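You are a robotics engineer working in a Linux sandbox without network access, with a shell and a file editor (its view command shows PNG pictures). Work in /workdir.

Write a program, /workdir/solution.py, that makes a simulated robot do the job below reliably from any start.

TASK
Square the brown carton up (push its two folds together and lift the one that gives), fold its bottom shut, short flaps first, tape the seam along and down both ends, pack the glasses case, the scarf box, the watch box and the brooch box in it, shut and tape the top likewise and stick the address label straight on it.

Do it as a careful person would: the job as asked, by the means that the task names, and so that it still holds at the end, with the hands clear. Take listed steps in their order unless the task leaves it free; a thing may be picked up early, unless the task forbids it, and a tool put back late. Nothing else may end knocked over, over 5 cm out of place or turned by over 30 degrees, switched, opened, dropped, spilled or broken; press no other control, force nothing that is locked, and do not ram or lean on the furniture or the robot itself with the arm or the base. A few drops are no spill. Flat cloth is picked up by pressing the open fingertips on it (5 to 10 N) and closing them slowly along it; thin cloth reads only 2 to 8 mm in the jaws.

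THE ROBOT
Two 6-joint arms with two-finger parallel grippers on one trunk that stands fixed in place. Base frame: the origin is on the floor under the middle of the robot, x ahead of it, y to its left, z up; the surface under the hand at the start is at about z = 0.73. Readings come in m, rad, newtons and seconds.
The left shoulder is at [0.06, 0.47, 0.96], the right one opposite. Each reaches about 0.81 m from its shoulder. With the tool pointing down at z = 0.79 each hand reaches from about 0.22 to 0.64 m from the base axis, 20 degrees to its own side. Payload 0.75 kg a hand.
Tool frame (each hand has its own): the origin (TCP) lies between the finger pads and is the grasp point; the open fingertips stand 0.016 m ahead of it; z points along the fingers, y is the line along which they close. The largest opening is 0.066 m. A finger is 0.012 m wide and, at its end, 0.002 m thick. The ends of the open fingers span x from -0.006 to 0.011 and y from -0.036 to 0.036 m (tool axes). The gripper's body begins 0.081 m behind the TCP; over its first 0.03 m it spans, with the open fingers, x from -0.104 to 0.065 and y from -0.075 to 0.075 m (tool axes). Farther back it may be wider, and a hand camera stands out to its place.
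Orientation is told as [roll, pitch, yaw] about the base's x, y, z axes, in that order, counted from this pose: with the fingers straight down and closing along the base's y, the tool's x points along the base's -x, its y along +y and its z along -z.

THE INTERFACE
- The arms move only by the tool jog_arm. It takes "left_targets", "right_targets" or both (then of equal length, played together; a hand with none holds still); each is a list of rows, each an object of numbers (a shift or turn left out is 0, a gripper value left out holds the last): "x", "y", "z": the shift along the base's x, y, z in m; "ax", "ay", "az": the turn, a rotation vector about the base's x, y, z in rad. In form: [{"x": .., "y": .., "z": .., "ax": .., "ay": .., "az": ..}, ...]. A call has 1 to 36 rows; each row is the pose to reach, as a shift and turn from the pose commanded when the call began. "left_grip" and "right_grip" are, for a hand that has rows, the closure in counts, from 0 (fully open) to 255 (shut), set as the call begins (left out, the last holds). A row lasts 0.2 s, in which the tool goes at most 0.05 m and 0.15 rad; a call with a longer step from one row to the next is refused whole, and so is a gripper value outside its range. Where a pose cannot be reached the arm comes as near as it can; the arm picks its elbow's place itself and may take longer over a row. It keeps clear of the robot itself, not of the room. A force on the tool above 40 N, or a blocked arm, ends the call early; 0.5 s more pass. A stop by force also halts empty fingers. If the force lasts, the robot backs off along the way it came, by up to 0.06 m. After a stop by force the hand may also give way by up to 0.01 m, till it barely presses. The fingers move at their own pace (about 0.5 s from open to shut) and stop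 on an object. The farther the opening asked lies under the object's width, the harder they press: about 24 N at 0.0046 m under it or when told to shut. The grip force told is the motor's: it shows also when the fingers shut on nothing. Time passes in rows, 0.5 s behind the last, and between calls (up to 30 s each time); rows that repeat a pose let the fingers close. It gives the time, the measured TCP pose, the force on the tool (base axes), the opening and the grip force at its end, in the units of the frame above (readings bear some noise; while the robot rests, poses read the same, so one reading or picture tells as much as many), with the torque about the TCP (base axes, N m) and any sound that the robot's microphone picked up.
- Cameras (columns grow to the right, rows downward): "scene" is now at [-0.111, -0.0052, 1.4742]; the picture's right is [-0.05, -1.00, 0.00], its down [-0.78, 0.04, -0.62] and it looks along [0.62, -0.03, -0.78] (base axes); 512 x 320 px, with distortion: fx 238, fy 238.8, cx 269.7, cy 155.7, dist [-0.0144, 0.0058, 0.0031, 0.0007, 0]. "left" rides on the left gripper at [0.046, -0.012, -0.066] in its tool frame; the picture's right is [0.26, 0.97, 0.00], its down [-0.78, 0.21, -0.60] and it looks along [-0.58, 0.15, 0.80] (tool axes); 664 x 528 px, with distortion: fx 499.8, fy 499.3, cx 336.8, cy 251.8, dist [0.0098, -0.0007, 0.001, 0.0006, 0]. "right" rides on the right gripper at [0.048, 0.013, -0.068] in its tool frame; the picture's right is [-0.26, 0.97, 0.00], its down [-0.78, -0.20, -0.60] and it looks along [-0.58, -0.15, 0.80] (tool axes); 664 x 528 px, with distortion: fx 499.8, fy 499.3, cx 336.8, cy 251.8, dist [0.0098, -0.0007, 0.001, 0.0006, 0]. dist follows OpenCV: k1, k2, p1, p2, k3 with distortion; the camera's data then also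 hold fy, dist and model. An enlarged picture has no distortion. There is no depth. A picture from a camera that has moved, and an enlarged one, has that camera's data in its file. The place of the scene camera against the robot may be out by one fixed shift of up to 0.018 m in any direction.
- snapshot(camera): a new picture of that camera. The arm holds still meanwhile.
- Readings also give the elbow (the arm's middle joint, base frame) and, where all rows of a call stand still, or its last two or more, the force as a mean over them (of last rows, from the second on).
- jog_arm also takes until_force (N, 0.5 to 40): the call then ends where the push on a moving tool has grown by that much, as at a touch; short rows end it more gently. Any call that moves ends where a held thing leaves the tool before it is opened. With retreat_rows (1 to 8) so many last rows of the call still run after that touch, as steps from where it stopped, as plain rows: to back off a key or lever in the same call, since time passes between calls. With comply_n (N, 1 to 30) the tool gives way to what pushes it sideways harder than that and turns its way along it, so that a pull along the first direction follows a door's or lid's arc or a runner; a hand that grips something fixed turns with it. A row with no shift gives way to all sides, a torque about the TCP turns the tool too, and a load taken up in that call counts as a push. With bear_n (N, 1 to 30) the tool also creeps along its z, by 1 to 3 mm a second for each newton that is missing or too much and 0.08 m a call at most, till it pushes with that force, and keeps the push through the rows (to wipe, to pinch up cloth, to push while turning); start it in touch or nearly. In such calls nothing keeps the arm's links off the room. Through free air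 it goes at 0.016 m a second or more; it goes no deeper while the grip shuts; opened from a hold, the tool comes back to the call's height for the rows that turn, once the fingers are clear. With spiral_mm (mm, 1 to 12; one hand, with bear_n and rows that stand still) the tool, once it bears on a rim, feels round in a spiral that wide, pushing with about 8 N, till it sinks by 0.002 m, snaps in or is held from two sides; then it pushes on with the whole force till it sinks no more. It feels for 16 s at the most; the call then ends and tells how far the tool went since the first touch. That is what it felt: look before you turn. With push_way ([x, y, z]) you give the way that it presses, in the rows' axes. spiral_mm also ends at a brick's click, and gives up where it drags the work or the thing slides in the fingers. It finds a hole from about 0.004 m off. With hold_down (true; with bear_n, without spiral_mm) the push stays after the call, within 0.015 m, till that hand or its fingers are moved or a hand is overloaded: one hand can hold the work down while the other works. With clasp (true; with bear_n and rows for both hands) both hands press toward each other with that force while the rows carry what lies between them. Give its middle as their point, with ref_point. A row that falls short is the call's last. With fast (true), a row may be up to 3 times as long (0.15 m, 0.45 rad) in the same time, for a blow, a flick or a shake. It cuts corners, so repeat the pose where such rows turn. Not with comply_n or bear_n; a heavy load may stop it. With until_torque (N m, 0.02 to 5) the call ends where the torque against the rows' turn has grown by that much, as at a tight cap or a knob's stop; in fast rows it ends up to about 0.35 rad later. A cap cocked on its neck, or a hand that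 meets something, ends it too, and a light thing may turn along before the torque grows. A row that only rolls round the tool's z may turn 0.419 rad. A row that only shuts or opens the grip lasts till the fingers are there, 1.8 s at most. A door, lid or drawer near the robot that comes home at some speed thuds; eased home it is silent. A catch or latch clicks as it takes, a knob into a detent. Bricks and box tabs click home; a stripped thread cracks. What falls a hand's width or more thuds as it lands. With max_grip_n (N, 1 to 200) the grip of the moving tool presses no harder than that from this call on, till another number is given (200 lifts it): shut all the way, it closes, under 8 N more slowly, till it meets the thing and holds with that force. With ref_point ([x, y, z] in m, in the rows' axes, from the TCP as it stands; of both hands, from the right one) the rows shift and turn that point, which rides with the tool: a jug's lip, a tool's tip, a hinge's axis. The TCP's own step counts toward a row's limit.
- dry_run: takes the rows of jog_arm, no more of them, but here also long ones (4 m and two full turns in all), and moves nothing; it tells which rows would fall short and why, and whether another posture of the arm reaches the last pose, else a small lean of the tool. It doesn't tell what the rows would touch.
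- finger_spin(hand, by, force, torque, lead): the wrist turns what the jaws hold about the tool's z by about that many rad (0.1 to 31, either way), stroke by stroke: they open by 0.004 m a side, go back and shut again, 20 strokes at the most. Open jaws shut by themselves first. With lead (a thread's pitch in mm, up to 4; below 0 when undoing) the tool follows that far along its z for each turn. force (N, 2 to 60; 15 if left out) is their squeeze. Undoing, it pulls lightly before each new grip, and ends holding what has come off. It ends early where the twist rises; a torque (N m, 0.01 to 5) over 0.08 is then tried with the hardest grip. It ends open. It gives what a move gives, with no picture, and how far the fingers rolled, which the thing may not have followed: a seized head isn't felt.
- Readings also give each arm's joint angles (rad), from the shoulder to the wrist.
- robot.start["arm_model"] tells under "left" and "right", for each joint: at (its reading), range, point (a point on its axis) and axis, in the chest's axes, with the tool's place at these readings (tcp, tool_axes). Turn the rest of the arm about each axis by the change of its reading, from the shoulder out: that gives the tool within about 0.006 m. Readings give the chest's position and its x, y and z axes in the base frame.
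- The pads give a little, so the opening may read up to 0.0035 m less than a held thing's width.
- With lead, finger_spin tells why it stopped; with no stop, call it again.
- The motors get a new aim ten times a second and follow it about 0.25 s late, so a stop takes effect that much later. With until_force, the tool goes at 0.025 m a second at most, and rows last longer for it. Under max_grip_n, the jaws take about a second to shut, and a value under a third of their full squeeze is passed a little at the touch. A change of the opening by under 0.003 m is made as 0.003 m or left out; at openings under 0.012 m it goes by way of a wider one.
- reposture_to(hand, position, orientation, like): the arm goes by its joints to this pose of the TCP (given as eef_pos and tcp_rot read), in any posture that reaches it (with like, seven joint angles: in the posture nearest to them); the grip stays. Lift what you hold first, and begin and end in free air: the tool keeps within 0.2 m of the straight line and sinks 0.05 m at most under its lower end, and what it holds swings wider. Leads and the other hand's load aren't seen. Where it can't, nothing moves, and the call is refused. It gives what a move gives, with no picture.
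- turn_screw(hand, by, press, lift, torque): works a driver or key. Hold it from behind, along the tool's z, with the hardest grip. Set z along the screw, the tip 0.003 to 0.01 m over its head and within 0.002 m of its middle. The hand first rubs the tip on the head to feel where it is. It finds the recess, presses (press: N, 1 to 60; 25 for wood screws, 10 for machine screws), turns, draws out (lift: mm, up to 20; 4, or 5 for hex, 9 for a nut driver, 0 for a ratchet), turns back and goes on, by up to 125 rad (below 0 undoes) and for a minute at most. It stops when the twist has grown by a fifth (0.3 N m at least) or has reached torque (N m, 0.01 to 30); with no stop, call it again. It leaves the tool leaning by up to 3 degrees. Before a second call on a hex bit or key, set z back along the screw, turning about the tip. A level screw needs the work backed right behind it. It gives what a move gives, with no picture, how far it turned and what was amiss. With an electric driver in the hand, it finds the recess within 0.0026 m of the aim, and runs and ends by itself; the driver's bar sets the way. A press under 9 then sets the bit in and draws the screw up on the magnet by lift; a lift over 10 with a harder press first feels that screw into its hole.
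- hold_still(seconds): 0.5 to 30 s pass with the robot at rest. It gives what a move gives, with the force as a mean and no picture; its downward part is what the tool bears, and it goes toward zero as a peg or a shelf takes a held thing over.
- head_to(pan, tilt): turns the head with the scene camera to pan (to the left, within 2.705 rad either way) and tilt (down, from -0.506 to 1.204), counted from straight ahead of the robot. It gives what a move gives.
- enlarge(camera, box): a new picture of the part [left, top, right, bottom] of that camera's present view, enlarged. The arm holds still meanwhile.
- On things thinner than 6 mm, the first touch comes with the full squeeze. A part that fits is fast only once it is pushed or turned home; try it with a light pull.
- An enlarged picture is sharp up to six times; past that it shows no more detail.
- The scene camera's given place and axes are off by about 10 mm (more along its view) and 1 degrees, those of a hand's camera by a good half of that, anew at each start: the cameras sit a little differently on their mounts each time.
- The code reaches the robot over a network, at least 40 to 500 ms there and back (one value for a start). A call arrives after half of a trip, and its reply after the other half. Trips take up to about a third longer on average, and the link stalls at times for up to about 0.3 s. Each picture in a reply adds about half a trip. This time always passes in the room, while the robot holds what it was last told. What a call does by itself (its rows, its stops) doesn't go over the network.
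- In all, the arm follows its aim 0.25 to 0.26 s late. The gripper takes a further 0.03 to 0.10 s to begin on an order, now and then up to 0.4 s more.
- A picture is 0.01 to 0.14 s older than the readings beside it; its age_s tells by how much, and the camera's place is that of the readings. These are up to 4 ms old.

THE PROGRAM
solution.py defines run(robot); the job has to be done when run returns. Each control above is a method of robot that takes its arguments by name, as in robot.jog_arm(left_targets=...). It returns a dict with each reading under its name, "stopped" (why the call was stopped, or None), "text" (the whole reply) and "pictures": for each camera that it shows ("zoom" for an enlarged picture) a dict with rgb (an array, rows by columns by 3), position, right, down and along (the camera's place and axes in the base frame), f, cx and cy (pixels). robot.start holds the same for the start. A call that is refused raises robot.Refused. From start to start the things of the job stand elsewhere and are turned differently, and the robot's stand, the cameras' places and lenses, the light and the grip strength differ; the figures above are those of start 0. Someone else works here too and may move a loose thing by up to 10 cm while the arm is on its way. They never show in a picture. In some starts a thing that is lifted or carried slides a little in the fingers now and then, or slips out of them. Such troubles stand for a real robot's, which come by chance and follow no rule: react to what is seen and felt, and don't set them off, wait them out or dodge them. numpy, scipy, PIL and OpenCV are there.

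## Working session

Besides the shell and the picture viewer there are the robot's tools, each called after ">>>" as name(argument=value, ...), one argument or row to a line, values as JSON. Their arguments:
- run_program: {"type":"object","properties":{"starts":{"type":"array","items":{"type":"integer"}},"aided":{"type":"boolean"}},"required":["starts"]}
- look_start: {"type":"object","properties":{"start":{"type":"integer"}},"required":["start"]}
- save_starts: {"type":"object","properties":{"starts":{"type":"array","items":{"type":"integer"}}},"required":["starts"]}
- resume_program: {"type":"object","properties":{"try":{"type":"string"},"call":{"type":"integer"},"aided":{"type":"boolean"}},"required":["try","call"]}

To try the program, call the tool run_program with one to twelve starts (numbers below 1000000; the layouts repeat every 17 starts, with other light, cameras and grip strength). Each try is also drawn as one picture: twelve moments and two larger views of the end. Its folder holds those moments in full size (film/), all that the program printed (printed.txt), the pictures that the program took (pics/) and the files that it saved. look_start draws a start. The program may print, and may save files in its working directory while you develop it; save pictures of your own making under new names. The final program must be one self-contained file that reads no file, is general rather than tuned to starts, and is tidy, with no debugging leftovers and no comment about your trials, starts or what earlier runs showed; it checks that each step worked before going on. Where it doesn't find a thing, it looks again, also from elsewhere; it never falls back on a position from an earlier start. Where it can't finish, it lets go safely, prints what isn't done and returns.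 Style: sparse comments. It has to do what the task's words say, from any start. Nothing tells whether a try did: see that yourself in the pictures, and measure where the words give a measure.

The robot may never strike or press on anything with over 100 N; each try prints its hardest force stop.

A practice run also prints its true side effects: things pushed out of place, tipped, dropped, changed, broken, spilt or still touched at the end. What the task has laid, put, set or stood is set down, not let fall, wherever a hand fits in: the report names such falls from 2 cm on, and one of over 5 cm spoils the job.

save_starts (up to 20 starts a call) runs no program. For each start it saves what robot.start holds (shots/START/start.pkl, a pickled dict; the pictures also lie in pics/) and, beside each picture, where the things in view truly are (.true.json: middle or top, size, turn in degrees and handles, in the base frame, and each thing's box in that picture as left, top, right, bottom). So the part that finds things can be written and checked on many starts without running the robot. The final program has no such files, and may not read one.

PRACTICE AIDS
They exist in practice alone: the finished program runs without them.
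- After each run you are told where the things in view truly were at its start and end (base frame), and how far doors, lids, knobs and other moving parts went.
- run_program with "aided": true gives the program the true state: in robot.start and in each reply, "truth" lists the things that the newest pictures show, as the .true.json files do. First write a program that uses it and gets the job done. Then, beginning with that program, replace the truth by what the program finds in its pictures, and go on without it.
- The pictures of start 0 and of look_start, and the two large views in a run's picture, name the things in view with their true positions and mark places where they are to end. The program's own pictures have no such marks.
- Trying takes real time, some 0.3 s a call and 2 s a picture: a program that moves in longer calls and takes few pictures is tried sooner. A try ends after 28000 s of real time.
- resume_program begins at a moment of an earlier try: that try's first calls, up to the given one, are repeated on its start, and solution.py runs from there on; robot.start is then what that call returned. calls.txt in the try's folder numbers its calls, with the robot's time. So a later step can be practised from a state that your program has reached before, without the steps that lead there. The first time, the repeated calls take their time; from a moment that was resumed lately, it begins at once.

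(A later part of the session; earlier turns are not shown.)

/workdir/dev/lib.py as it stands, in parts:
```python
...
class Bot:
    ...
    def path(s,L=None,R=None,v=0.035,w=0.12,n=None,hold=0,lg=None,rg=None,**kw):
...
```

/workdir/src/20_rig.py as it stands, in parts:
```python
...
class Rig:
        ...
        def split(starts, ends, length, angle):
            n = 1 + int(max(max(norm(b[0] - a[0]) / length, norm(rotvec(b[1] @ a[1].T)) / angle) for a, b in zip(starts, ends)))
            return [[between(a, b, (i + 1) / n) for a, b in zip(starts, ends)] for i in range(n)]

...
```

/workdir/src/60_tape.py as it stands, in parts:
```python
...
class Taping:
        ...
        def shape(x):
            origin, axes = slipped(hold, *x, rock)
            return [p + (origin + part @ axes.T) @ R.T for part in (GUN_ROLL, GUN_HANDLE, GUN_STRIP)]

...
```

```bash
cd /workdir && for k in 0 1 7 4 3 6 8; do echo "== $k $(grep VARIANT runs/104_start$k/log.txt)"; awk '/MARK gun/{f=1;s="";c=0;u=0} f&&!u&&/before|on n|up n/{sub(/rock [-0-9.]+ /,"");sub(/roll.*box/,"");gsub(/give/,"");sub(/droop [-0-9.]+/,"");s=s $0} f&&!u&&/heard/{s=s" "$3$4$5} f&&/up n/{u=1} f&&/cells/{if(u)print s,$0;f=0}' runs/104_start$k/log.txt | sed 's/  */ /g; s/\[ /[/g; s/TRUE //g' | cut -c1-260 | head -5; done
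```

```text
== 0 VARIANT 88 0.16 2.2
 before n [150 -0 -62] [164 3 -60] tw -2.9 [404 -170] -5.0 -5.0 -3.1 -0.2 on n [136 3 -61] [137 24 -61] tw 5.6 [404 -170] up n [135 1 -0] [137 21 -0] tw 5.7 [404 -170] cells [-1. -1. -1.]
 before n [151 1 -66] [160 -0 -61] tw -3.9 [406 -170] -5.0 -3.7 -1.4 on n [136 2 -68] [139 4 -66] tw 4.1 [406 -170] rip,rip up n [136 2 -8] [140 2 -6] tw 4.7 [405 -170] cells [0.9 0.9 0.5]
 before n [149 -2 -65] [152 -5 -61] tw -4.1 [399 -170] -2.0 on n [136 5 -62] [136 18 -59] tw 3.6 [399 -170] up n [135 2 -0] [136 16 4] tw 4.0 [399 -170] cells [-1. -1. -0.9]
 before n [151 0 -65] [157 15 -66] tw -4.0 [407 -174] [963]>>heard:rip -3.4 -2.0 on n [136 -0 -66] [135 8 -70] tw 4.9 [407 -174] rip,snap,rip, up n [135 -2 -8] [137 7 -11] tw 5.6 [406 -174] cells [1. 1. 1.]
== 1 VARIANT 84 0.16 2.2
 before n [151 1 -64] [171 7 -63] tw -0.4 [414 -177] -3.9 -1.2 on n [136 5 -61] [137 14 -59] tw 3.8 [414 -177] rip up n [135 3 -0] [138 11 1] tw 3.9 [414 -177] cells [0.9 0.8 -1. ]
 before n [150 -0 -65] [167 4 -66] tw -0.8 [428 -182] -5.0 -3.4 -0.5 on n [136 -0 -67] [137 6 -68] tw 4.3 [426 -182] rip,rip up n [135 -2 -9] [138 4 -8] tw 4.6 [426 -182] cells [0.9 0.8 0.4]
== 7 VARIANT 84 0.08 2.2
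 before n [152 1 -65] [157 1 -64] tw -2.8 [411 -174] -5.0 -1.4 on n [136 3 -63] [138 21 -65] tw 6.7 [411 -174] up n [135 1 -5] [137 20 -5] tw 6.3 [411 -174] cells [-1. -1. -1.]
 before n [151 0 -65] [161 -2 -64] tw -1.8 [418 -176] -5.0 -5.0 -0.5 on n [136 1 -62] [137 14 -64] tw 6.3 [418 -176] up n [136 1 -6] [138 15 -8] tw 6.8 [418 -176] cells [-1. -1. -1.]
 before n [152 5 -61] [167 6 -59] tw -0.5 [422 -179] -3.3 0.4 on n [136 6 -61] [137 5 -60] tw 4.0 [422 -179] rip,rip up n [134 6 3] [135 6 5] tw 4.5 [422 -179] cells [0. 0.2 0.4]
 before n [150 0 -66] [152 -6 -63] tw -3.5 [414 -175] -0.5 on n [136 2 -64] [138 8 -63] tw 4.5 [414 -175] rip,rip up n [135 1 -9] [137 6 -8] tw 4.4 [413 -175] cells [0.4 0.7 0.8]
 before n [151 1 -64] [152 -9 -61] tw -4.0 [398 -169] 0.4 on n [136 4 -65] [138 5 -65] tw 4.2 [398 -169] rip,snap,rip, up n [135 1 -8] [137 1 -6] tw 4.0 [398 -169] cells [1. 1. 1.]
== 4 VARIANT 88 0.08 2.2
 before n [151 -1 -66] [157 -2 -62] tw -3.6 [414 -173] -2.4 -0.9 on n [136 3 -65] [137 10 -63] tw 3.7 [414 -173] rip,rip up n [136 -0 -8] [138 8 -6] tw 4.0 [414 -173] cells [0.9 0.7 0.3]
 before n [150 -0 -65] [163 2 -63] tw -1.1 [410 -175] [666]>>heard:rip -3.6 -0.6 on n [136 -2 -66] [137 1 -66] tw 6.3 [410 -175] rip,snap,rip, up n [135 -2 -9] [137 -1 -8] tw 6.4 [410 -175] cells [1. 0.9 1. ]
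 before n [151 2 -62] [119 -32 -72] tw -14.6 [419 -179] -5.0 -5.0 -5.0 -2.9 -0.1 on n [136 1 -62] [89 -29 -75] tw -6.1 [419 -179] up n [112 10 -6] [65 -19 -21] tw -6.1 [419 -179] cells [1. 1. 1. 1. 1. 1. 1. 1. 1. 1.]
== 3 VARIANT 84 0.08 2.2
 before n [150 0 -63] [153 -2 -64] tw -3.9 [426 -173] 0.7 on n [136 5 -61] [136 0 -63] tw 3.0 [426 -173] rip,rip up n [134 2 -7] [137 -3 -8] tw 3.3 [426 -173] cells [1. 1. 1.]
 before n [151 2 -61] [173 3 -60] tw -0.0 [485 -194] -5.0 -2.8 -1.3 on n [136 3 -59] [137 15 -60] tw 3.7 [479 -197] up n [134 3 -2] [138 24 -2] tw 3.8 [474 -199] cells [1. 1. 1.]
== 6 VARIANT 84 0.16 1.5
 before n [148 -0 -66] [172 6 -61] tw 1.5 [412 -180] -2.8 -1.4 on n [136 1 -66] [138 10 -61] tw 4.4 [411 -180] rip,rip up n [135 -0 -5] [139 9 -2] tw 4.9 [411 -180] cells [1. 1. 1.]
 before n [147 1 -65] [166 -4 -58] tw -1.5 [470 -205] -5.0 -5.0 -1.7 on n [136 -1 -65] [137 4 -59] tw 3.2 [464 -206] rip,rip up n [133 0 -2] [134 15 6] tw 3.3 [459 -208] cells [1. 1. 0.5]
== 8 VARIANT 88 0.16 1.5
 before n [150 0 -62] [176 -0 -59] tw 1.6 [424 -174] -5.0 -2.6 -0.4 on n [136 2 -64] [137 10 -62] tw 4.7 [423 -175] rip,rip up n [132 4 5] [132 12 8] tw 4.6 [423 -175] cells [1. 1. 1.]
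 before n [151 0 -65] [163 7 -64] tw -2.7 [472 -188] -5.0 -2.2 -1.2 on n [136 2 -65] [139 5 -66] tw 4.9 [472 -188] rip,rip up n [136 0 -6] [137 5 -5] tw 4.6 [472 -188] cells [1. 1. 0.7]
 before n [148 2 -65] [172 6 -62] tw 0.7 [438 -222] -5.0 -1.9 on n [136 6 -65] [138 11 -62] tw 4.3 [438 -222] rip,rip up n [136 5 -5] [137 7 -1] tw 4.1 [438 -222] cells [1. 1. 0.7]
```

```bash
cd /workdir && cat src/45_things.py
```

```text
# The things of the job

LONG, SHORT, WALL, FLAP, BOARD = 0.24, 0.17, 0.101, 0.085, 0.0035
SIZES = {"glasses case": (0.145, 0.05, 0.036), "scarf box": (0.125, 0.052, 0.03),
         "watch box": (0.066, 0.054, 0.04), "brooch box": (0.05, 0.05, 0.028), "address label": (0.114, 0.076, 0.075)}
ITEMS = list(SIZES)[:4]
CARTON = "carton", "flaps"
FLAT, SQUARE = rad(2), rad(90)
CORNERS = vec([(a, b, c) for a in (-1, 1) for b in (-1, 1) for c in (-1, 1)])
RING = vec([heading(a) for a in np.arange(24) * np.pi / 12])


def rounded(half, radius):
    return np.vstack([CORNERS * (half - radius * cut) for cut in (*(1 - np.eye(3)), *(0.3 + 0.7 * np.eye(3)))])


class Sleeve:
    """The carton lying on its front wall: that wall's middle, the bearing of its left fold and how far it is opened."""

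    name = "carton"

    def __init__(self, middle, yaw, angle):
        self.middle, self.yaw, self.angle = vec(middle[0], middle[1], TABLE), yaw, angle
        self.left, self.axis = heading(yaw), heading(yaw - np.pi / 2)
        self.rise = SHORT * (Z * np.sin(angle) - self.left * np.cos(angle))
        self.centre = self.middle + self.rise / 2 + Z * BOARD

    def parts(self):
        low = [self.middle + self.left * s * (LONG / 2 + BOARD * np.sin(self.angle)) for s in (-1, 1)]
        return [prism(low + [p + self.rise + Z * 2 * BOARD for p in low], *[self.axis * s * (WALL / 2 + FLAP) for s in (-1, 1)])]

    def blocks(self):
        half = (LONG + abs(self.rise @ self.left)) / 2 + BOARD
        return dict.fromkeys(CARTON, block(self.centre, self.yaw, half, WALL / 2 + FLAP, TABLE + self.rise[2] + 2 * BOARD))

    def skin(self):
        """Points on its end walls and along its upper ridge."""
        return vec([self.middle + self.left * a * LONG / 2 + self.rise * t + self.axis * s * (WALL / 2 + FLAP) + Z * BOARD
                    for s in np.linspace(-1, 1, 10) for a, t in [(a, t) for a in (-1, 1) for t in (0, 0.2, 0.4, 0.7, 1)] + [(0, 0), (0, 1)]])


class Box:
    """The carton standing with an end up: middle, bearing of its long side and height of its rim.

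    Its flaps, ahead, left, behind and right, are bent inward by so many degrees."""

    name = "carton"

    def __init__(self, middle, yaw, rim, flaps=(0, 0, 0, 0)):
        self.middle, self.yaw, self.rim, self.flaps = vec(middle[0], middle[1], 0), yaw, rim, vec(flaps)
        self.along, self.across = heading(yaw), heading(yaw + np.pi / 2)

    def at(self, along, across, up=0.0):
        return self.middle + self.along * along + self.across * across + Z * (self.rim + up)

    def near_yaw(self, yaw):
        halves = int(round((yaw - self.yaw) / np.pi))
        return Box(self.middle, self.yaw + halves * np.pi, self.rim, np.roll(self.flaps, 2 * halves))

    def bent(self, short, long):
        return Box(self.middle, self.yaw, self.rim, (short, long, short, long))

    def folded(self, angles):
        return Box(self.middle, self.yaw, self.rim, [angles.get(k, a) for k, a in enumerate(self.flaps)])

    def parts(self):
        parts = [slab(self.middle, self.yaw, LONG + 2 * BOARD, SHORT + 2 * BOARD, TABLE, self.rim)]
        for k, a in enumerate(rad(self.flaps)):
            out, side = heading(self.yaw + k * np.pi / 2), heading(self.yaw + (k + 1) * np.pi / 2)
            depth, width = ((LONG, SHORT), (SHORT, LONG))[k % 2]
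            hinge = self.at(0, 0, 0.004 * (k % 2 - 1)) + out * depth / 2
            edge = prism([hinge + side * s * (width / 2 - 0.002) for s in (-1, 1)], 0, BOARD * (out * np.cos(a) + Z * np.sin(a)))
            parts.append(prism(edge, 0, FLAP * (Z * np.cos(a) - out * np.sin(a))))
        return parts

    def blocks(self):
        a = rad(self.flaps)
        tops, out = FLAP * np.cos(np.clip(a, -1, np.pi / 2)) + 0.005, FLAP * np.sin(np.clip(-a, 0, 1)) + 0.005
        return {"carton": block(self.middle, self.yaw, LONG / 2 + out[::2].max(), SHORT / 2 + 0.005, self.rim + tops.max()),
                "flaps": block(self.middle, self.yaw, LONG / 2 + 0.005, SHORT / 2 + out[1::2].max(), self.rim + tops[1::2].max())}


class Item:
    """A thing that lies on the table with its long side along yaw; for the label, on its feeder."""

    def __init__(self, name, middle, yaw, size=None):
        self.name, self.middle, self.yaw, self.size = name, vec(middle[0], middle[1], TABLE), yaw, size or SIZES[name]
        self.length, self.width, self.height = self.size
        self.period = np.pi / 2 if self.length == self.width else np.pi

    def moved(self, middle, yaw):
        return Item(self.name, middle, yaw, self.size)

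    def skin(self):
        spots = vec([(u * self.length / 2, v * self.width / 2, 0.01) for u in np.linspace(-1, 1, 9) for v in (-1, 0, 1)])
        return self.middle + spots @ rz(self.yaw).T

    def parts(self, grow=0.0):
        half = vec(self.length, self.width, self.height * (self.name in ITEMS)) / 2 + grow
        points = rounded(half, 0.012) if self.name == "glasses case" else CORNERS * half
        return [self.middle + Z * (self.height - half[2] + grow) + points @ rz(self.yaw).T]

    def block(self, grow=0.0):
        return block(self.middle, self.yaw, self.length / 2 + grow, self.width / 2 + grow, TABLE + self.height + grow)

    def blocks(self):
        if self.name in ITEMS:
            return {self.name: self.block()}
        return {self.name: self.block(0.004), "feeder": block(self.middle + heading(self.yaw) * 0.026, self.yaw, 0.06, 0.06, TABLE + self.height)}


# The tape gun's axes: u from handle to roller, v toward the roll, w along the roller; its origin is in the roller.

ROLLER = 0.0125
GUN_ROLL = prism(vec(-0.106, 0.061, 0) + 0.052 * RING, Z * 0.0245, -Z * 0.0245)
GUN_ROLLER = prism(ROLLER * RING[::2], Z * 0.024, -Z * 0.024)
GUN_HUB = vec(-0.106, 0.061, 0.024) + 0.0365 * RING
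GUN_HANDLE = vec(-0.231, 0.037, 0) + rounded(vec(0.064, 0.011, 0.016), 0.004)


class Gun:
    """The tape gun lying on its side."""

    name = "tape gun"

    def __init__(self, origin, yaw):
        self.origin, self.yaw = vec(origin[0], origin[1], TABLE + 0.029), yaw
        self.middle = self.origin + rz(yaw) @ vec(-0.17, 0.045, 0)

    def parts(self, *which):
        return [self.origin + p @ rz(self.yaw).T for p in which or (GUN_ROLL, GUN_HANDLE)]

    def blocks(self):
        return {name: block(self.origin + rz(self.yaw) @ vec(u, v, 0), self.yaw + a, du, dv, TABLE + top) for name, u, v, a, du, dv, top in
                (("roll", -0.106, 0.061, 0, 0.053, 0.036, 0.058), ("roll's sides", -0.106, 0.061, 0, 0.036, 0.053, 0.058),
                 ("nose", -0.03, 0.022, -0.5, 0.05, 0.022, 0.058), ("handle", -0.231, 0.037, 0, 0.064, 0.012, 0.046))}


def carton_evidence(rig, view):
    return evidence(rig, view, ["carton"], ["table", "white"])


def spot_sleeve(rig, view, angles):
    """Fits the lying carton, flat or beginning at these angles, and takes the best fit."""
    def build(x):
        return Sleeve(x, x[2], max(x[3], FLAT) if angle > FLAT else FLAT)

    found, best, score = carton_evidence(rig, view), None, 0.84
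    for angle in angles:
        for p in patches(view, found, TABLE + SHORT / 2 * np.sin(angle), 0.015)[:1]:
            sleeve = build(fit([(view, found, lambda x: build(x).parts())],
                               (p[0], p[1] + SHORT / 2 * np.cos(angle), np.pi / 2, angle), (0.02, 0.02, 0.25, 0.25), 26))
            match, seen = edge_match(view, found, sleeve.parts())
            if match > score and seen > 0.3:
                best, score = sleeve, match + 0.01
        if score > 0.975:
            break
    return best


def spot_box(rig, views, guess, free):
    """Fits the carton's place and the free flaps, first near the guess and then farther off."""
    def build(x):
        flaps = guess.flaps.copy()
        flaps[free] = x[3:]
        return Box(x, x[2], guess.rim, flaps)

    def shape(x):
        return build(x).parts()

    layers = [(view, carton_evidence(rig, view), shape) for view in views]
    x = np.r_[guess.middle[:2], guess.yaw, guess.flaps[free]]
    for reach in (0.008, 0.03, 0.008):
        x = fit(layers, x, np.r_[reach, reach, reach * 6, np.full(len(free), 8)], 18 + 2 * len(free), stay=8)
        if min(edge_match(*layers[0][:2], shape(x)) - vec(0.83, 0.3)) > 0:
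            return build(x)
    return None


def item_evidence(rig, view, name):
    """The item's colour, with the print on it filled in."""
    if name in ITEMS:
        found = evidence(rig, view, [name], ["table", "carton", "white"]) - 0.3 * evidence(rig, view, set(ITEMS) - {name}, [])
    else:
        bright = tint(view.rgb)[..., 2] > rig.table_tint[view.name][2] - 0.25
        found = np.where((evidence(rig, view, ["white"]) > 0) & bright, 1, -1).astype(np.float32)
    size = 2 * int(0.004 * view.focal[0] / (view.place[2] - TABLE)) + 3
    own = (found > 0.3).astype(np.uint8)
    return np.where(cv2.morphologyEx(own, cv2.MORPH_CLOSE, np.ones((size, size), np.uint8)) > own, np.float32(1), found)


def fit_item(view, found, guess, reach=0.005, stay=0.0):
    """The item, how well it fits and how much of it is seen, and by how much its size seems off."""
    def shape(x):
        return guess.moved(x, x[2]).parts(x[3])

    x = fit([(view, found, shape)], (*guess.middle[:2], guess.yaw, 0), (reach, reach, 24 * reach, 0.001), stay=stay)
    return guess.moved(x, x[2]), likeness(view, found, shape(x)), abs(x[3])


def spot_item(rig, view, name):
    """Finds the best fit among the patches of the item's colour; failing a good one, also for the item on its side."""
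    found, (length, width, height) = item_evidence(rig, view, name), SIZES[name]
    best, score = None, 0.8
    for size in [(length, width, height), (length, height, width)][:1 + (name in ITEMS)]:
        for p in patches(view, found, TABLE + size[2] * (0.7 if name in ITEMS else 1), length * width * 0.3)[:6]:
            guess = max((Item(name, p, a, size) for a in np.arange(-8, 8) * np.pi / 16),
                        key=lambda i: (found * outline(view, i.parts())).sum())
            item, (alike, seen), misfit = fit_item(view, found, guess)
            middle = outline(view, [slab(item.middle, item.yaw, 0.02, 0.02, TABLE + size[2], TABLE + size[2])]) > 0
            solid = name != "glasses case" or (middle.any() and found[middle].mean() > 0.7)
            if solid and seen > 0.6 and misfit < 0.003 and alike - 20 * misfit > score:
                best, score = item.moved(item.middle, wrap(item.yaw, np.pi)), alike - 20 * misfit
        if score > 0.91:
            break
        score += 0.03
    return best


def gun_layers(rig, view, place):
    return [(view, evidence(rig, view, ["red", "tape"]), lambda x: place(x, GUN_ROLL, GUN_HANDLE)),
            (view, evidence(rig, view, ["red"]), lambda x: place(x, GUN_HUB, GUN_HANDLE))]


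def spot_gun(rig, view, guess=None):
    def build(x):
        return Gun(x[:2] + (rz(x[2]) @ vec(0.17, -0.045, 0))[:2], x[2])

    layers = gun_layers(rig, view, lambda x, *which: build(x).parts(*which))
    if guess:
        starts = [(*guess.middle[:2], guess.yaw)]
    else:
        reds = patches(view, layers[1][1], TABLE + 0.045, 0.001)[:4]
        starts = [(*(a + b)[:2] / 2, bearing(a - b) - 0.19) for a in reds for b in reds if 0.08 < norm(a - b) < 0.17]
    for start in starts:
        x = fit(layers, start, (0.006, 0.006, 0.06))
        if min(min(likeness(v, found, shape(x)) - vec(0.8, 0.3)) for v, found, shape in layers) > 0:
            return build(x)
    return None


def spot_clutter(rig, view, known):
    """Blocks round whatever else is on the table: low things, and the upright leaflets at the back."""
    rest = 1 - cv2.dilate(outline(view, known), np.ones((7, 7), np.uint8))
    bare = evidence(rig, view, ["table", "carton"]) > 0.2
    grid = plane(vec(rig.edge + 0.02, -0.56, TABLE + 0.008), X * 0.004, Y * 0.004, int((0.95 - rig.edge) / 0.004), 280)
    taken = (view.sample(grid, (rest * ~bare).astype(np.uint8)) > 0) & view.sees(grid)
    taken = cv2.morphologyEx(taken.astype(np.uint8), cv2.MORPH_OPEN, np.ones((3, 3), np.uint8))
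    blocks = {}
    for k, contour in enumerate(cv2.findContours(taken, cv2.RETR_EXTERNAL, cv2.CHAIN_APPROX_SIMPLE)[0]):
        (col, row), (width, depth), angle = cv2.minAreaRect(contour)
        tall = contour[:, 0, 1].max() == len(taken) - 1
        if width * depth > 60:
            blocks[f"clutter {k}"] = block(grid[0, 0] + 0.004 * vec(row, col, 0), -rad(angle), depth * 0.002, width * 0.002,
                                           TABLE + (0.26 if tall else 0.028))
    return blocks


def keep(rig, thing):
    rig.blocks.update(thing.blocks())
    rig.things[thing.name] = thing
    return thing


def find_sleeve(rig, point, angles, free=()):
    return keep(rig, rig.search("carton", lambda view: spot_sleeve(rig, view, angles), point, 2.6, free))


def find_box(rig, guess, flaps=(), free=()):
    return keep(rig, rig.search("carton", lambda view: spot_box(rig, [view], guess, list(flaps)), guess.at(0, 0, -0.03), 2.4, free))


def find_item(rig, name, point=vec(0.43, 0.13, TABLE), free=()):
    rough = rig.search(name, lambda view: spot_item(rig, view, name), point, 3, free)
    return keep(rig, spot_item(rig, rig.zoom(rough.middle + Z * rough.height, 6), name) or rough)


def find_gun(rig, point=vec(0.45, -0.55, TABLE), free=()):
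    return keep(rig, rig.search("tape gun", lambda view: spot_gun(rig, view), point, 3.2, free))


def review_items(rig):
    """Brings the places of the items that still lie on the table up to date, as far as they are in view."""
    view = rig.zoom(vec(0.45, 0.1, TABLE), 2.8)
    for name in set(ITEMS) & set(rig.things):
        keep(rig, spot_item(rig, view, name) or rig.things[name])


def apart(a, b):
    """How far a thing's outline has moved."""
    return norm(a.middle - b.middle) + 0.08 * abs(wrap(a.yaw - b.yaw, np.pi))


def approach(thing, hover, find, within=0.006):
    """Brings the hands over a thing and looks again, until it is still where they are."""
    hover(thing)
    for _ in range(4):
        before, thing = thing, find(thing)
        hover(thing)
        if apart(before, thing) < within:
            return thing
    raise Failed("the thing does not stay where it is seen")


def take_stock(rig):
    """Calibrates the arms and cameras, and finds everything on the table."""
    views, spots = [], None
    for shift in (0, 0.12):
        views += survey(rig, shift)
        spots = calibrate(rig, views)
        if spots is not None:
            break
    else:
        raise Failed("the cameras do not agree on what they see")
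    rig.table_tint = {name: table_tint([v for v in views if v.name == name]) for name in rig.askew}
    view = rig.zoom(vec(0.45, -0.02, TABLE), 1.7)
    rig.edge = table_edge(rig, view)
    sleeve = find_sleeve(rig, vec(0.43, -0.22, TABLE), (FLAT, SQUARE), HANDS)
    things = [rig.search(name, lambda v: spot_item(rig, v, name), vec(0.45, 0.13, TABLE), 2.8, HANDS) for name in SIZES]
    logo = block(sleeve.middle - sleeve.left * SHORT, sleeve.yaw, 0.075, 0.03, TABLE + 0.0135)
    level(rig, views + [view], spots, [logo] + [t.block() for t in things])
    things = [keep(rig, t) for t in things] + [find_sleeve(rig, sleeve.centre, (FLAT, SQUARE), HANDS), find_gun(rig, free=HANDS)]
    feeder = rig.blocks["feeder"]
    known = [p for t in things for p in t.parts()] + [slab(feeder, feeder[2], 0.125, 0.125, TABLE, feeder[5])]
    rig.blocks.update(spot_clutter(rig, view, known))
    del rig.blocks["unseen"], rig.blocks["back"]
```

```bash
cd /workdir && python - <<'E'
import cv2,numpy as np
rows=[]
for k in (4,0,7,3):
    im=cv2.imread(f'runs/104_start{k}/walls.png'); im=cv2.resize(im,None,fx=.42,fy=.42,interpolation=cv2.INTER_AREA)
    r=np.zeros((im.shape[0],1900,3),np.uint8); r[:,:min(1900,im.shape[1])]=im[:,:1900]; rows.append(r)
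cv2.imwrite('v/a.png',np.vstack(rows))
E
cat src/40_seeing.py
```

```text
# Seeing: a thing is a set of convex parts, and it is where their outline covers most of its colour

# log(red / green) and log(blue / green), counted from those of the table
TINTS = {"table": (0, 0), "carton": (0.1, -0.12), "tape": (0.31, -0.68), "red": (0.9, 0.1), "white": (-0.13, 0.21),
         "glasses case": (-0.86, 0.18), "scarf box": (0.02, -0.69), "watch box": (-0.36, 0.61), "brooch box": (0.19, 0.28)}


def tint(rgb):
    r, g, b = np.moveaxis(np.log(rgb.astype(np.float32) + 4), -1, 0)
    return np.stack([r - g, b - g, np.maximum(np.maximum(r, g), b)], -1)


def table_tint(views):
    """The table is the palest of the large warm areas."""
    grid = plane(vec(0.3, -0.6, TABLE), X * 0.006, Y * 0.006, 65, 170)
    t = np.vstack([tint(v.sample(grid)[v.sees(grid)]) for v in views])
    t = t[(abs(t[:, 0] - 0.18) < 0.2) & (abs(t[:, 0] - t[:, 1] - 0.5) < 0.3) & (t[:, 2] > 4.3)]
    warmth = t[:, 0] - t[:, 1]
    mode = np.percentile(warmth, 25)
    for _ in range(6):
        near = abs(warmth - mode) < 0.07
        mode = np.median(warmth[near])
    return np.median(t[near], 0)


def evidence(rig, view, colours, against=None):
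    """For each pixel: 1 for these colours, -1 for those against them and 0 for the rest, the robot and the floor."""
    if view.shares is None:
        t = tint(cv2.GaussianBlur(view.rgb, (0, 0), 0.7)) - rig.table_tint[view.name]
        d = np.linalg.norm(t[:, :, None, :2] - vec(list(TINTS.values())).astype(np.float32), axis=-1)
        shares = np.exp((d.min(-1, keepdims=True) - d) / 0.04)
        shares /= shares.sum(-1, keepdims=True)
        # Grain and shade leave this mix of the two tints alone, so it tells card from table.
        card = 0.5 + 0.5 * np.tanh((cv2.GaussianBlur(t[..., 0] + 0.45 * t[..., 1], (0, 0), 1) - 0.023) / 0.011)
        shares[..., :2] = shares[..., :2].sum(-1, keepdims=True) * np.dstack([1 - card, card])
        grey = (d[..., list(TINTS).index("white")] < 0.25) & (t[..., 2] < -0.6)
        dark = cv2.dilate((grey | (t[..., 2] < -1.5)).astype(np.uint8), np.ones((3, 3), np.uint8))
        view.shares = dict(zip(TINTS, np.moveaxis(shares * (1 - dark[..., None]), -1, 0)))
        for pale in ("table", "white"):
            view.shares[pale] *= np.clip((t[..., 2] + 0.8) / 0.25, 0, 1)
    against = [c for c in TINTS if c not in colours] if against is None else against
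    found = sum(view.shares[c] for c in colours) - sum(view.shares[c] for c in against)
    if "carton" in colours:
        x = np.linspace(rig.edge + 0.002, rig.edge - 0.15, 2)
        found[outline(view, [vec([(a, b, TABLE) for a in x for b in (-0.7, 0.4)])]) > 0] = 0
    return found.astype(np.float32)


def outline(view, parts):
    mask = np.zeros(view.rgb.shape[:2], np.uint8)
    uv = np.round(view.pixel(np.vstack(parts)) * 16).astype(np.int32)
    for points in np.split(uv, np.cumsum([len(p) for p in parts])[:-1]):
        cv2.fillConvexPoly(mask, cv2.convexHull(points), 1, shift=4)
    return mask


def fit(layers, start, spread, rounds=18, stay=0.0):
    """Layers are (view, evidence, shape). Gives the shapes' parameters that cover most evidence."""
    def worth(x):
        parts = {shape: shape(x) for _, _, shape in layers}
        total = 0.0
        for view, found, shape in layers:
            total += cv2.sumElems(cv2.copyTo(found, outline(view, parts[shape])))[0] * view.weight
        return total - stay * (((x - start) / spread) ** 2).sum()

    start, spread, rng = vec(start), vec(spread), np.random.default_rng(0)
    mean, scatter = start, np.eye(len(start))
    weights = np.log(12.5 / np.arange(1, 13)) / np.log(12.5 / np.arange(1, 13)).sum()
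    for _ in range(rounds):
        steps = rng.standard_normal((20 + len(start), len(start))) @ np.linalg.cholesky(scatter).T
        steps = np.vstack([steps, -steps])
        best = steps[np.argsort([-worth(mean + s * spread) for s in steps])[:12]]
        mean, scatter = mean + weights @ best * spread, 0.35 * scatter + 0.65 * (best.T * weights) @ best
    return mean


def likeness(view, found, parts):
    """How well an outline and the evidence agree, from 0 to 1, and which share of the outline is in view."""
    inside = outline(view, parts)
    reach = 2 * int(np.sqrt(inside.sum()) * 0.08 + 2) + 1
    ring = cv2.dilate(inside, np.ones((reach, reach), np.uint8)) > inside
    hit, miss, spill = found[inside > 0].clip(0).sum(), -found[inside > 0].clip(None, 0).sum(), found[ring].clip(0).sum()
    return hit / (hit + miss + spill + 1), (hit + miss) / (inside.sum() + 1) * view.sees(np.vstack(parts), 0).mean()


def edge_match(view, found, parts):
    """Which share of an outline has the colour just inside and not just outside, and which share of it can be judged."""
    pixels = view.focal[0] / norm(np.vstack(parts).mean(0) - view.place)
    inside = outline(view, parts)
    depth = (cv2.distanceTransform(inside, cv2.DIST_L2, 3) - cv2.distanceTransform(1 - inside, cv2.DIST_L2, 3)) / pixels
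    votes = (found * np.sign(depth))[(abs(depth) > 0.003) & (abs(depth) < 0.012)]
    return votes.clip(0).sum() / (abs(votes).sum() + 1), abs(votes).sum() / (len(votes) + 1) * view.sees(np.vstack(parts), 0).mean()


def patches(view, found, height, least):
    """The middles, at this height, of the patches of a colour that are at least so many square metres large."""
    mask = cv2.morphologyEx((found > 0.3).astype(np.uint8), cv2.MORPH_OPEN, np.ones((3, 3), np.uint8))
    _, _, stats, middles = cv2.connectedComponentsWithStats(mask)
    out = []
    for area, uv in sorted(zip(stats[1:, 4], middles[1:].tolist()), reverse=True):
        ray = view.axes @ np.r_[(uv - view.middle) / view.focal, 1]
        depth = (height - view.place[2]) / ray[2]
        if depth > 0 and area * (depth / view.focal[0]) ** 2 > least:
            out.append(view.place + ray * depth)
    return out


def prism(corners, *offsets):
    return np.vstack([vec(corners) + o for o in offsets])


def slab(middle, yaw, length, width, low, high):
    corners = [middle[:2] + (heading(yaw) * a * length + heading(yaw + np.pi / 2) * b * width)[:2] / 2 for a in (-1, 1) for b in (-1, 1)]
    return prism(np.c_[corners, np.zeros(4)], Z * low, Z * high)


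def table_edge(rig, view):
    """How near the table comes, as far as it is seen."""
    grid = plane(vec(0.15, -0.55, TABLE), X * 0.002, Y * 0.01, 130, 100)
    bright = tint(view.rgb)[..., 2] - rig.table_tint[view.name][2] > -0.45
    bare = view.sample(grid, evidence(rig, view, ["table"]) * bright) > 0.3
    share = (bare & view.sees(grid)).sum(1) / np.maximum(view.sees(grid).sum(1), 1)
    return 0.15 + 0.002 * np.argmax(share > 0.3)
```

View /workdir/v/a.png

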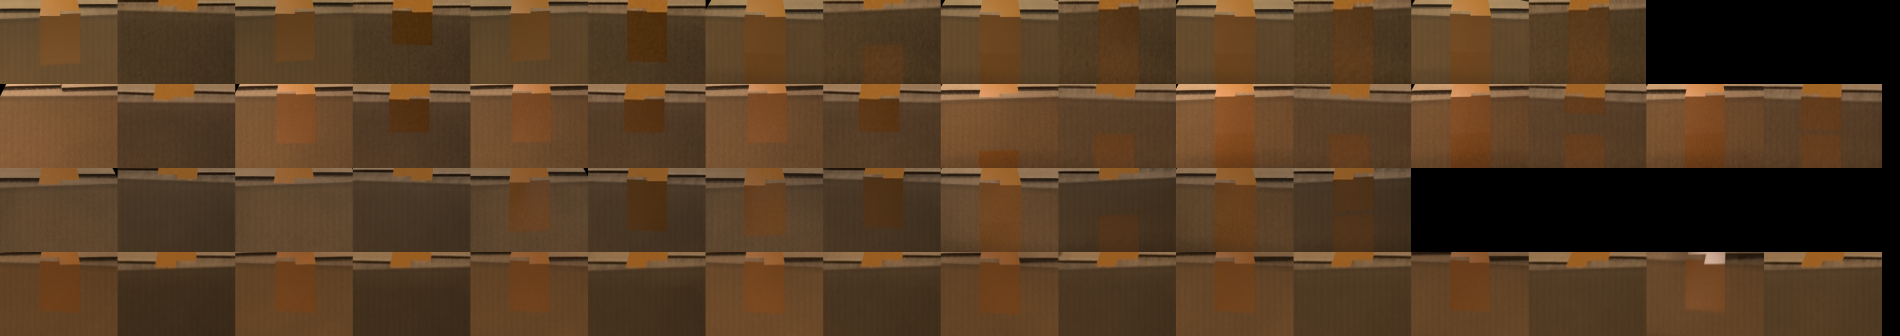

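```bash
cd /workdir && python - <<'E'
import cv2,numpy as np,glob
v=[]
for k in range(12):
    im=cv2.imread(f'runs/104_start{k}/walls.png')
    if im is None: continue
    im=im[...,::-1].astype(float); t=np.log((im[...,0]+4)/(im[...,2]+4)); o=[]
    for j in range(im.shape[1]//280):
        w=t[:,j*280:(j+1)*280]; s=[]
        for d in (10,30,50):
            r=w[(15+d-4)*2:(15+d+4)*2]; s.append(r[:,110:170].mean()-(r[:,50:75].mean()+r[:,205:230].mean())/2)
        o.append('/'.join('%d'%round(100*x) for x in s))
    print(k,' '.join(o[:18]))
E
```

```text
0 -1/0/0 0/0/0 34/29/25 80/74/1 34/28/22 72/65/0 34/29/23 69/63/0 0/0/1 0/0/35 37/33/45 1/0/34 36/33/46 45/0/35 37/33/47 43/37/33
1 36/29/0 1/2/1 35/28/24 0/0/0 37/31/27 80/-1/0 38/33/28 70/59/52
3 40/39/42 1/0/0 41/37/38 1/0/0 40/36/34 1/1/0 40/35/34 0/-1/0 45/39/36 1/0/1 43/38/36 -1/0/0 42/39/37 1/-1/-1 27/20/16 1/1/1
4 42/33/27 1/0/-1 41/33/26 91/87/0 41/34/29 88/82/80 45/34/38 0/0/31 45/34/38 37/30/29 45/35/39 35/27/31 44/35/40 34/29/30
5 43/43/46 4/0/0 39/37/38 4/-1/0 39/37/39 4/0/0 39/36/36 4/0/0 48/46/46 3/1/0 46/45/46 77/68/0 39/36/37 71/61/1 36/31/30 64/54/-1
6 52/52/55 0/0/1 50/50/51 -1/-1/1 49/46/39 0/0/1 50/42/33 0/0/0 56/53/45 1/0/0 55/51/36 0/-2/-1 54/51/22 -1/-2/-1
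7 0/1/2 0/0/0 0/0/1 0/0/0 39/35/34 65/59/57 43/39/39 52/46/47 53/43/42 -1/0/33 53/43/42 42/38/33
8 46/44/46 -1/1/0 43/39/37 0/-1/0 43/38/34 0/0/0 43/40/35 1/0/0 46/41/37 1/0/0 29/23/22 0/0/1 42/38/38 0/1/1 42/38/37 -1/0/-1 42/39/34 0/1/1
9 56/58/48 1/1/0 53/57/38 0/0/1 46/50/50 0/0/0 42/43/39 78/70/67
10 52/53/55 0/0/0 48/50/53 -1/0/-1 49/47/47 0/0/0 70/57/41 0/1/1
11 44/46/48 0/1/0 42/41/43 1/0/0 41/37/38 1/0/0 39/36/35 82/77/73[ WARN:0@0.065] global loadsave.cpp:275 findDecoder imread_('runs/104_start2/walls.png'): can't open/read file: check file path/integrity
```

```bash
cd /workdir && tail -32 runs/104_start10/log.txt | cut -c1-190; echo; grep -n -A22 "MARK gun call 904" runs/104_start4/log.txt | cut -c1-190; grep -i -E "slip|side eff|fell|drop" runs/104_start{4,10}/printed.txt | head
```

```text
   [448]>> heard: rip
   [449]>> heard: rip
   give 0.2   hold [-0.   0.2] -0.1 match 0.81 0.60
    n [35 -2 16] rock 0.8 TRUE [39 -2 16] tw 1.3 droop -0.4 roll 0 tilt 90 box [ 449 -193]
   [454]>> heard: rip
   give -0.6   hold [-0.   0.7] -0.1 match 0.85 0.48
    n [-13  -3  16] rock 0.8 TRUE [-9 -4 16] tw 1.7 droop -0.5 roll 0 tilt 90 box [ 449 -193]
   [459]>> heard: rip, rip
   give 0.1   hold [-0.  -0.4] -0.1 match 0.83 0.46
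    n [-70  -8  16] rock 0.8 TRUE [-65  -7  16] tw 1.5 droop 0.1 roll 0 tilt 89 box [ 449 -192]
   [469]>> heard: rip
   hold [-0.  1.] -0.0 match 0.78 0.35
    n [-152    6   14] rock 0.8 TRUE [-146    1   15] tw 1.4 droop -1.4 roll 0 tilt 91 box [ 449 -192]
MARK off call 476 t=1018.7
   slid n [-136    0   -5] rock -4.2 TRUE [-136   -6   -4] tw -4.1 droop -0.3 roll 5 tilt 85 box [ 454 -195]
   down n [-134    1  -60] rock -4.2 TRUE [-136   -5  -60] tw -4.5 droop -0.3 roll 5 tilt 85 box [ 454 -195]
   [487]>> heard: snap
   [488]>> heard: thud | stopped in row 11 (right hand): the held thing left the tool; the commanded pose is now the measured one
     F [0.1, 0.2, 2.4] [0.4, -0.8, 1.6] qL [0.787, 1.206, 0.0, 0.201, 0.675, 1.279, 2.143] qR [0.098, -0.182, 0.0, 1.92, -0.429, 1.093, 2.225]
Trouble: stopped in row 11 (right hand): the held thing left the tool; the commanded pose is now the measured one
['<lambda>:44', 'seal:28', 'tape_seam:284', 'put_gun_back:76', 'go:241', 'travel:234', 'follow:137']
trouble: c=[ 0.455 -0.194  0.866] long=[-0.89  0.45  0.  ] up=[-0.  0. -1.] wall 89 B 90 90 90 90 T 0 ? ? -0
   cells [1. 1. 1. 1. 1. 1. 1. 1. 1. 1.]
   [507] miss tape gun #1 [0. 0.]
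   [508] miss tape gun #2 [0.    0.095]
   [511] miss tape gun #3 [0. 0.]
   [512] miss tape gun #4 [0.    0.999]
   [515] miss tape gun #5 [0. 0.]
Trouble: the tape gun is not seen as it should be
['<lambda>:44', 'seal:28', 'tape_seam:281', 'fetch_gun:62', 'approach:300', 'find:43', '_s:113', 'search:315']
trouble: c=[ 0.454 -0.196  0.866] long=[-0.89  0.45 -0.  ] up=[ 0. -0. -1.] wall 89 B 90 ? 90 90 T 0 0 2 -1
FAILED shut and tape the bottom

256:MARK gun call 904 t=1582.7
257-   hold [-7.9 -0.9] 6.3 match 0.56 0.59
258-   hold [16.9 18.2] -12.6 match 0.70 0.73
259-   hold [-7.9 -1.1] 7.3 match 0.56 0.59
260-   hold [18.5 18.1] -11.0 match 0.70 0.71
261-   before n [151   2 -62] rock -4.2 TRUE [119 -32 -72] tw -14.6 droop -7.6 roll 0 tilt 91 box [ 419 -179]
262-   give -5.0   give -5.0   give -5.0   give -2.9   give -0.1   on n [136   1 -62] rock 3.5 TRUE [ 89 -29 -75] tw -6.1 droop -6.1 roll 0 tilt 90 box [ 419 -179]
263-   up n [112  10  -6] rock 3.5 TRUE [ 65 -19 -21] tw -6.1 droop -5.6 roll 0 tilt 88 box [ 419 -179]
264-   give -1.9   hold [0.  4.4] -0.0 match 0.62 0.66
265-   hold [0.  7.8] -0.3 match 0.66 0.67
266-    n [99 -1 16] rock 0.8 TRUE [ 57  -5 -12] tw -9.4 droop 1.5 roll 0 tilt 75 box [ 419 -179]
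267-   give -5.0   give -2.0   give -0.9   hold [0.  3.1] -0.1 match 0.59 0.63
268-   hold [0.  5.9] -0.1 match 0.66 0.64
269-    n [89 -4 16] rock 0.8 TRUE [ 53 -14 -21] tw -8.4 droop 0.4 roll 0 tilt 73 box [ 418 -180]
270-   give -5.0   give -4.2   give -1.1   hold [0.  0.9] -0.0 match 0.72 0.58
271-    n [24  4 16] rock 0.8 TRUE [ -8 -32 -28] tw -6.9 droop -7.0 roll 0 tilt 76 box [ 418 -180]
272-   give -5.0   give -5.0   give -5.0   give -5.0   give -2.2Trouble: the roller does not come to bear on the carton
273-['<lambda>:50', 'seal:28', 'tape_seam:283', 'strip:238', 'seam:197', 'bear:182']
274-trouble: c=[ 0.418 -0.18   0.782] long=[ 0.88 -0.48  0.  ] up=[-0. -0.  1.] wall 89 B 90 ? ? 90 T 90 90 90 90
275-   cells [1. 1. 1. 1. 1. 1. 1. 1. 1. 1.]
276-   [981] miss tape gun #1 [0.612 0.955]
277-   [982] miss tape gun #2 [0.588 0.956]
278-   [984] miss tape gun #3 [0.584 0.968]
```

```bash
cd /workdir && python - <<'E'
import cv2,numpy as np,glob,os
ims=[]
for k in (10,4,2):
    fs=sorted(glob.glob(f'runs/104_start{k}/pics/*.png'),key=lambda f:int(os.path.basename(f).split('_')[0]))
    z=[f for f in fs if 'zoom' in f]; h=[f for f in fs if 'zoom' not in f and 'scene' not in f]
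    for f in (z[-5],z[-3],h[-1]): ims.append(cv2.resize(cv2.imread(f),(600,400),interpolation=cv2.INTER_AREA))
cv2.imwrite('v/a.png',np.vstack([np.hstack(ims[i:i+3]) for i in (0,3,6)]))
E
grep -v "^   \[.*>>" runs/104_start2/log.txt | head -20 | cut -c1-200
```

```text
VARIANT 84 0.16 2.2
   [44] miss address label #1 [0.501 0.75 ]
   [45] miss address label #2 [0.522 1.   ]
   [46] miss address label #3 [0.532 1.   ]
   [47] miss address label #4 [0.525 0.999]
   [50] miss address label #5 [0.525 0.999]
   [53] miss address label #6 [0.525 0.999]
Trouble: the address label is not seen as it should be
['take_stock:321', '_s:113', 'search:315']
trouble: c=[0. 0. 0.] long=[1. 0. 0.] up=[0. 0. 1.] wall ? B ? ? ? ? T ? ? ? ?
   [101] miss address label #1 [0.501 0.5  ]
   [102] miss address label #2 [0.488 0.999]
   [103] miss address label #3 [0.517 1.   ]
   [104] miss address label #4 [0.5   0.999]
   [107] miss address label #5 [0.5   0.999]
   [110] miss address label #6 [0.5   0.999]
Trouble: the address label is not seen as it should be
['take_stock:321', '_s:113', 'search:315']
trouble: c=[0. 0. 0.] long=[1. 0. 0.] up=[0. 0. 1.] wall ? B ? ? ? ? T ? ? ? ?
   [158] miss address label #1 [0.506 0.5  ]
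```

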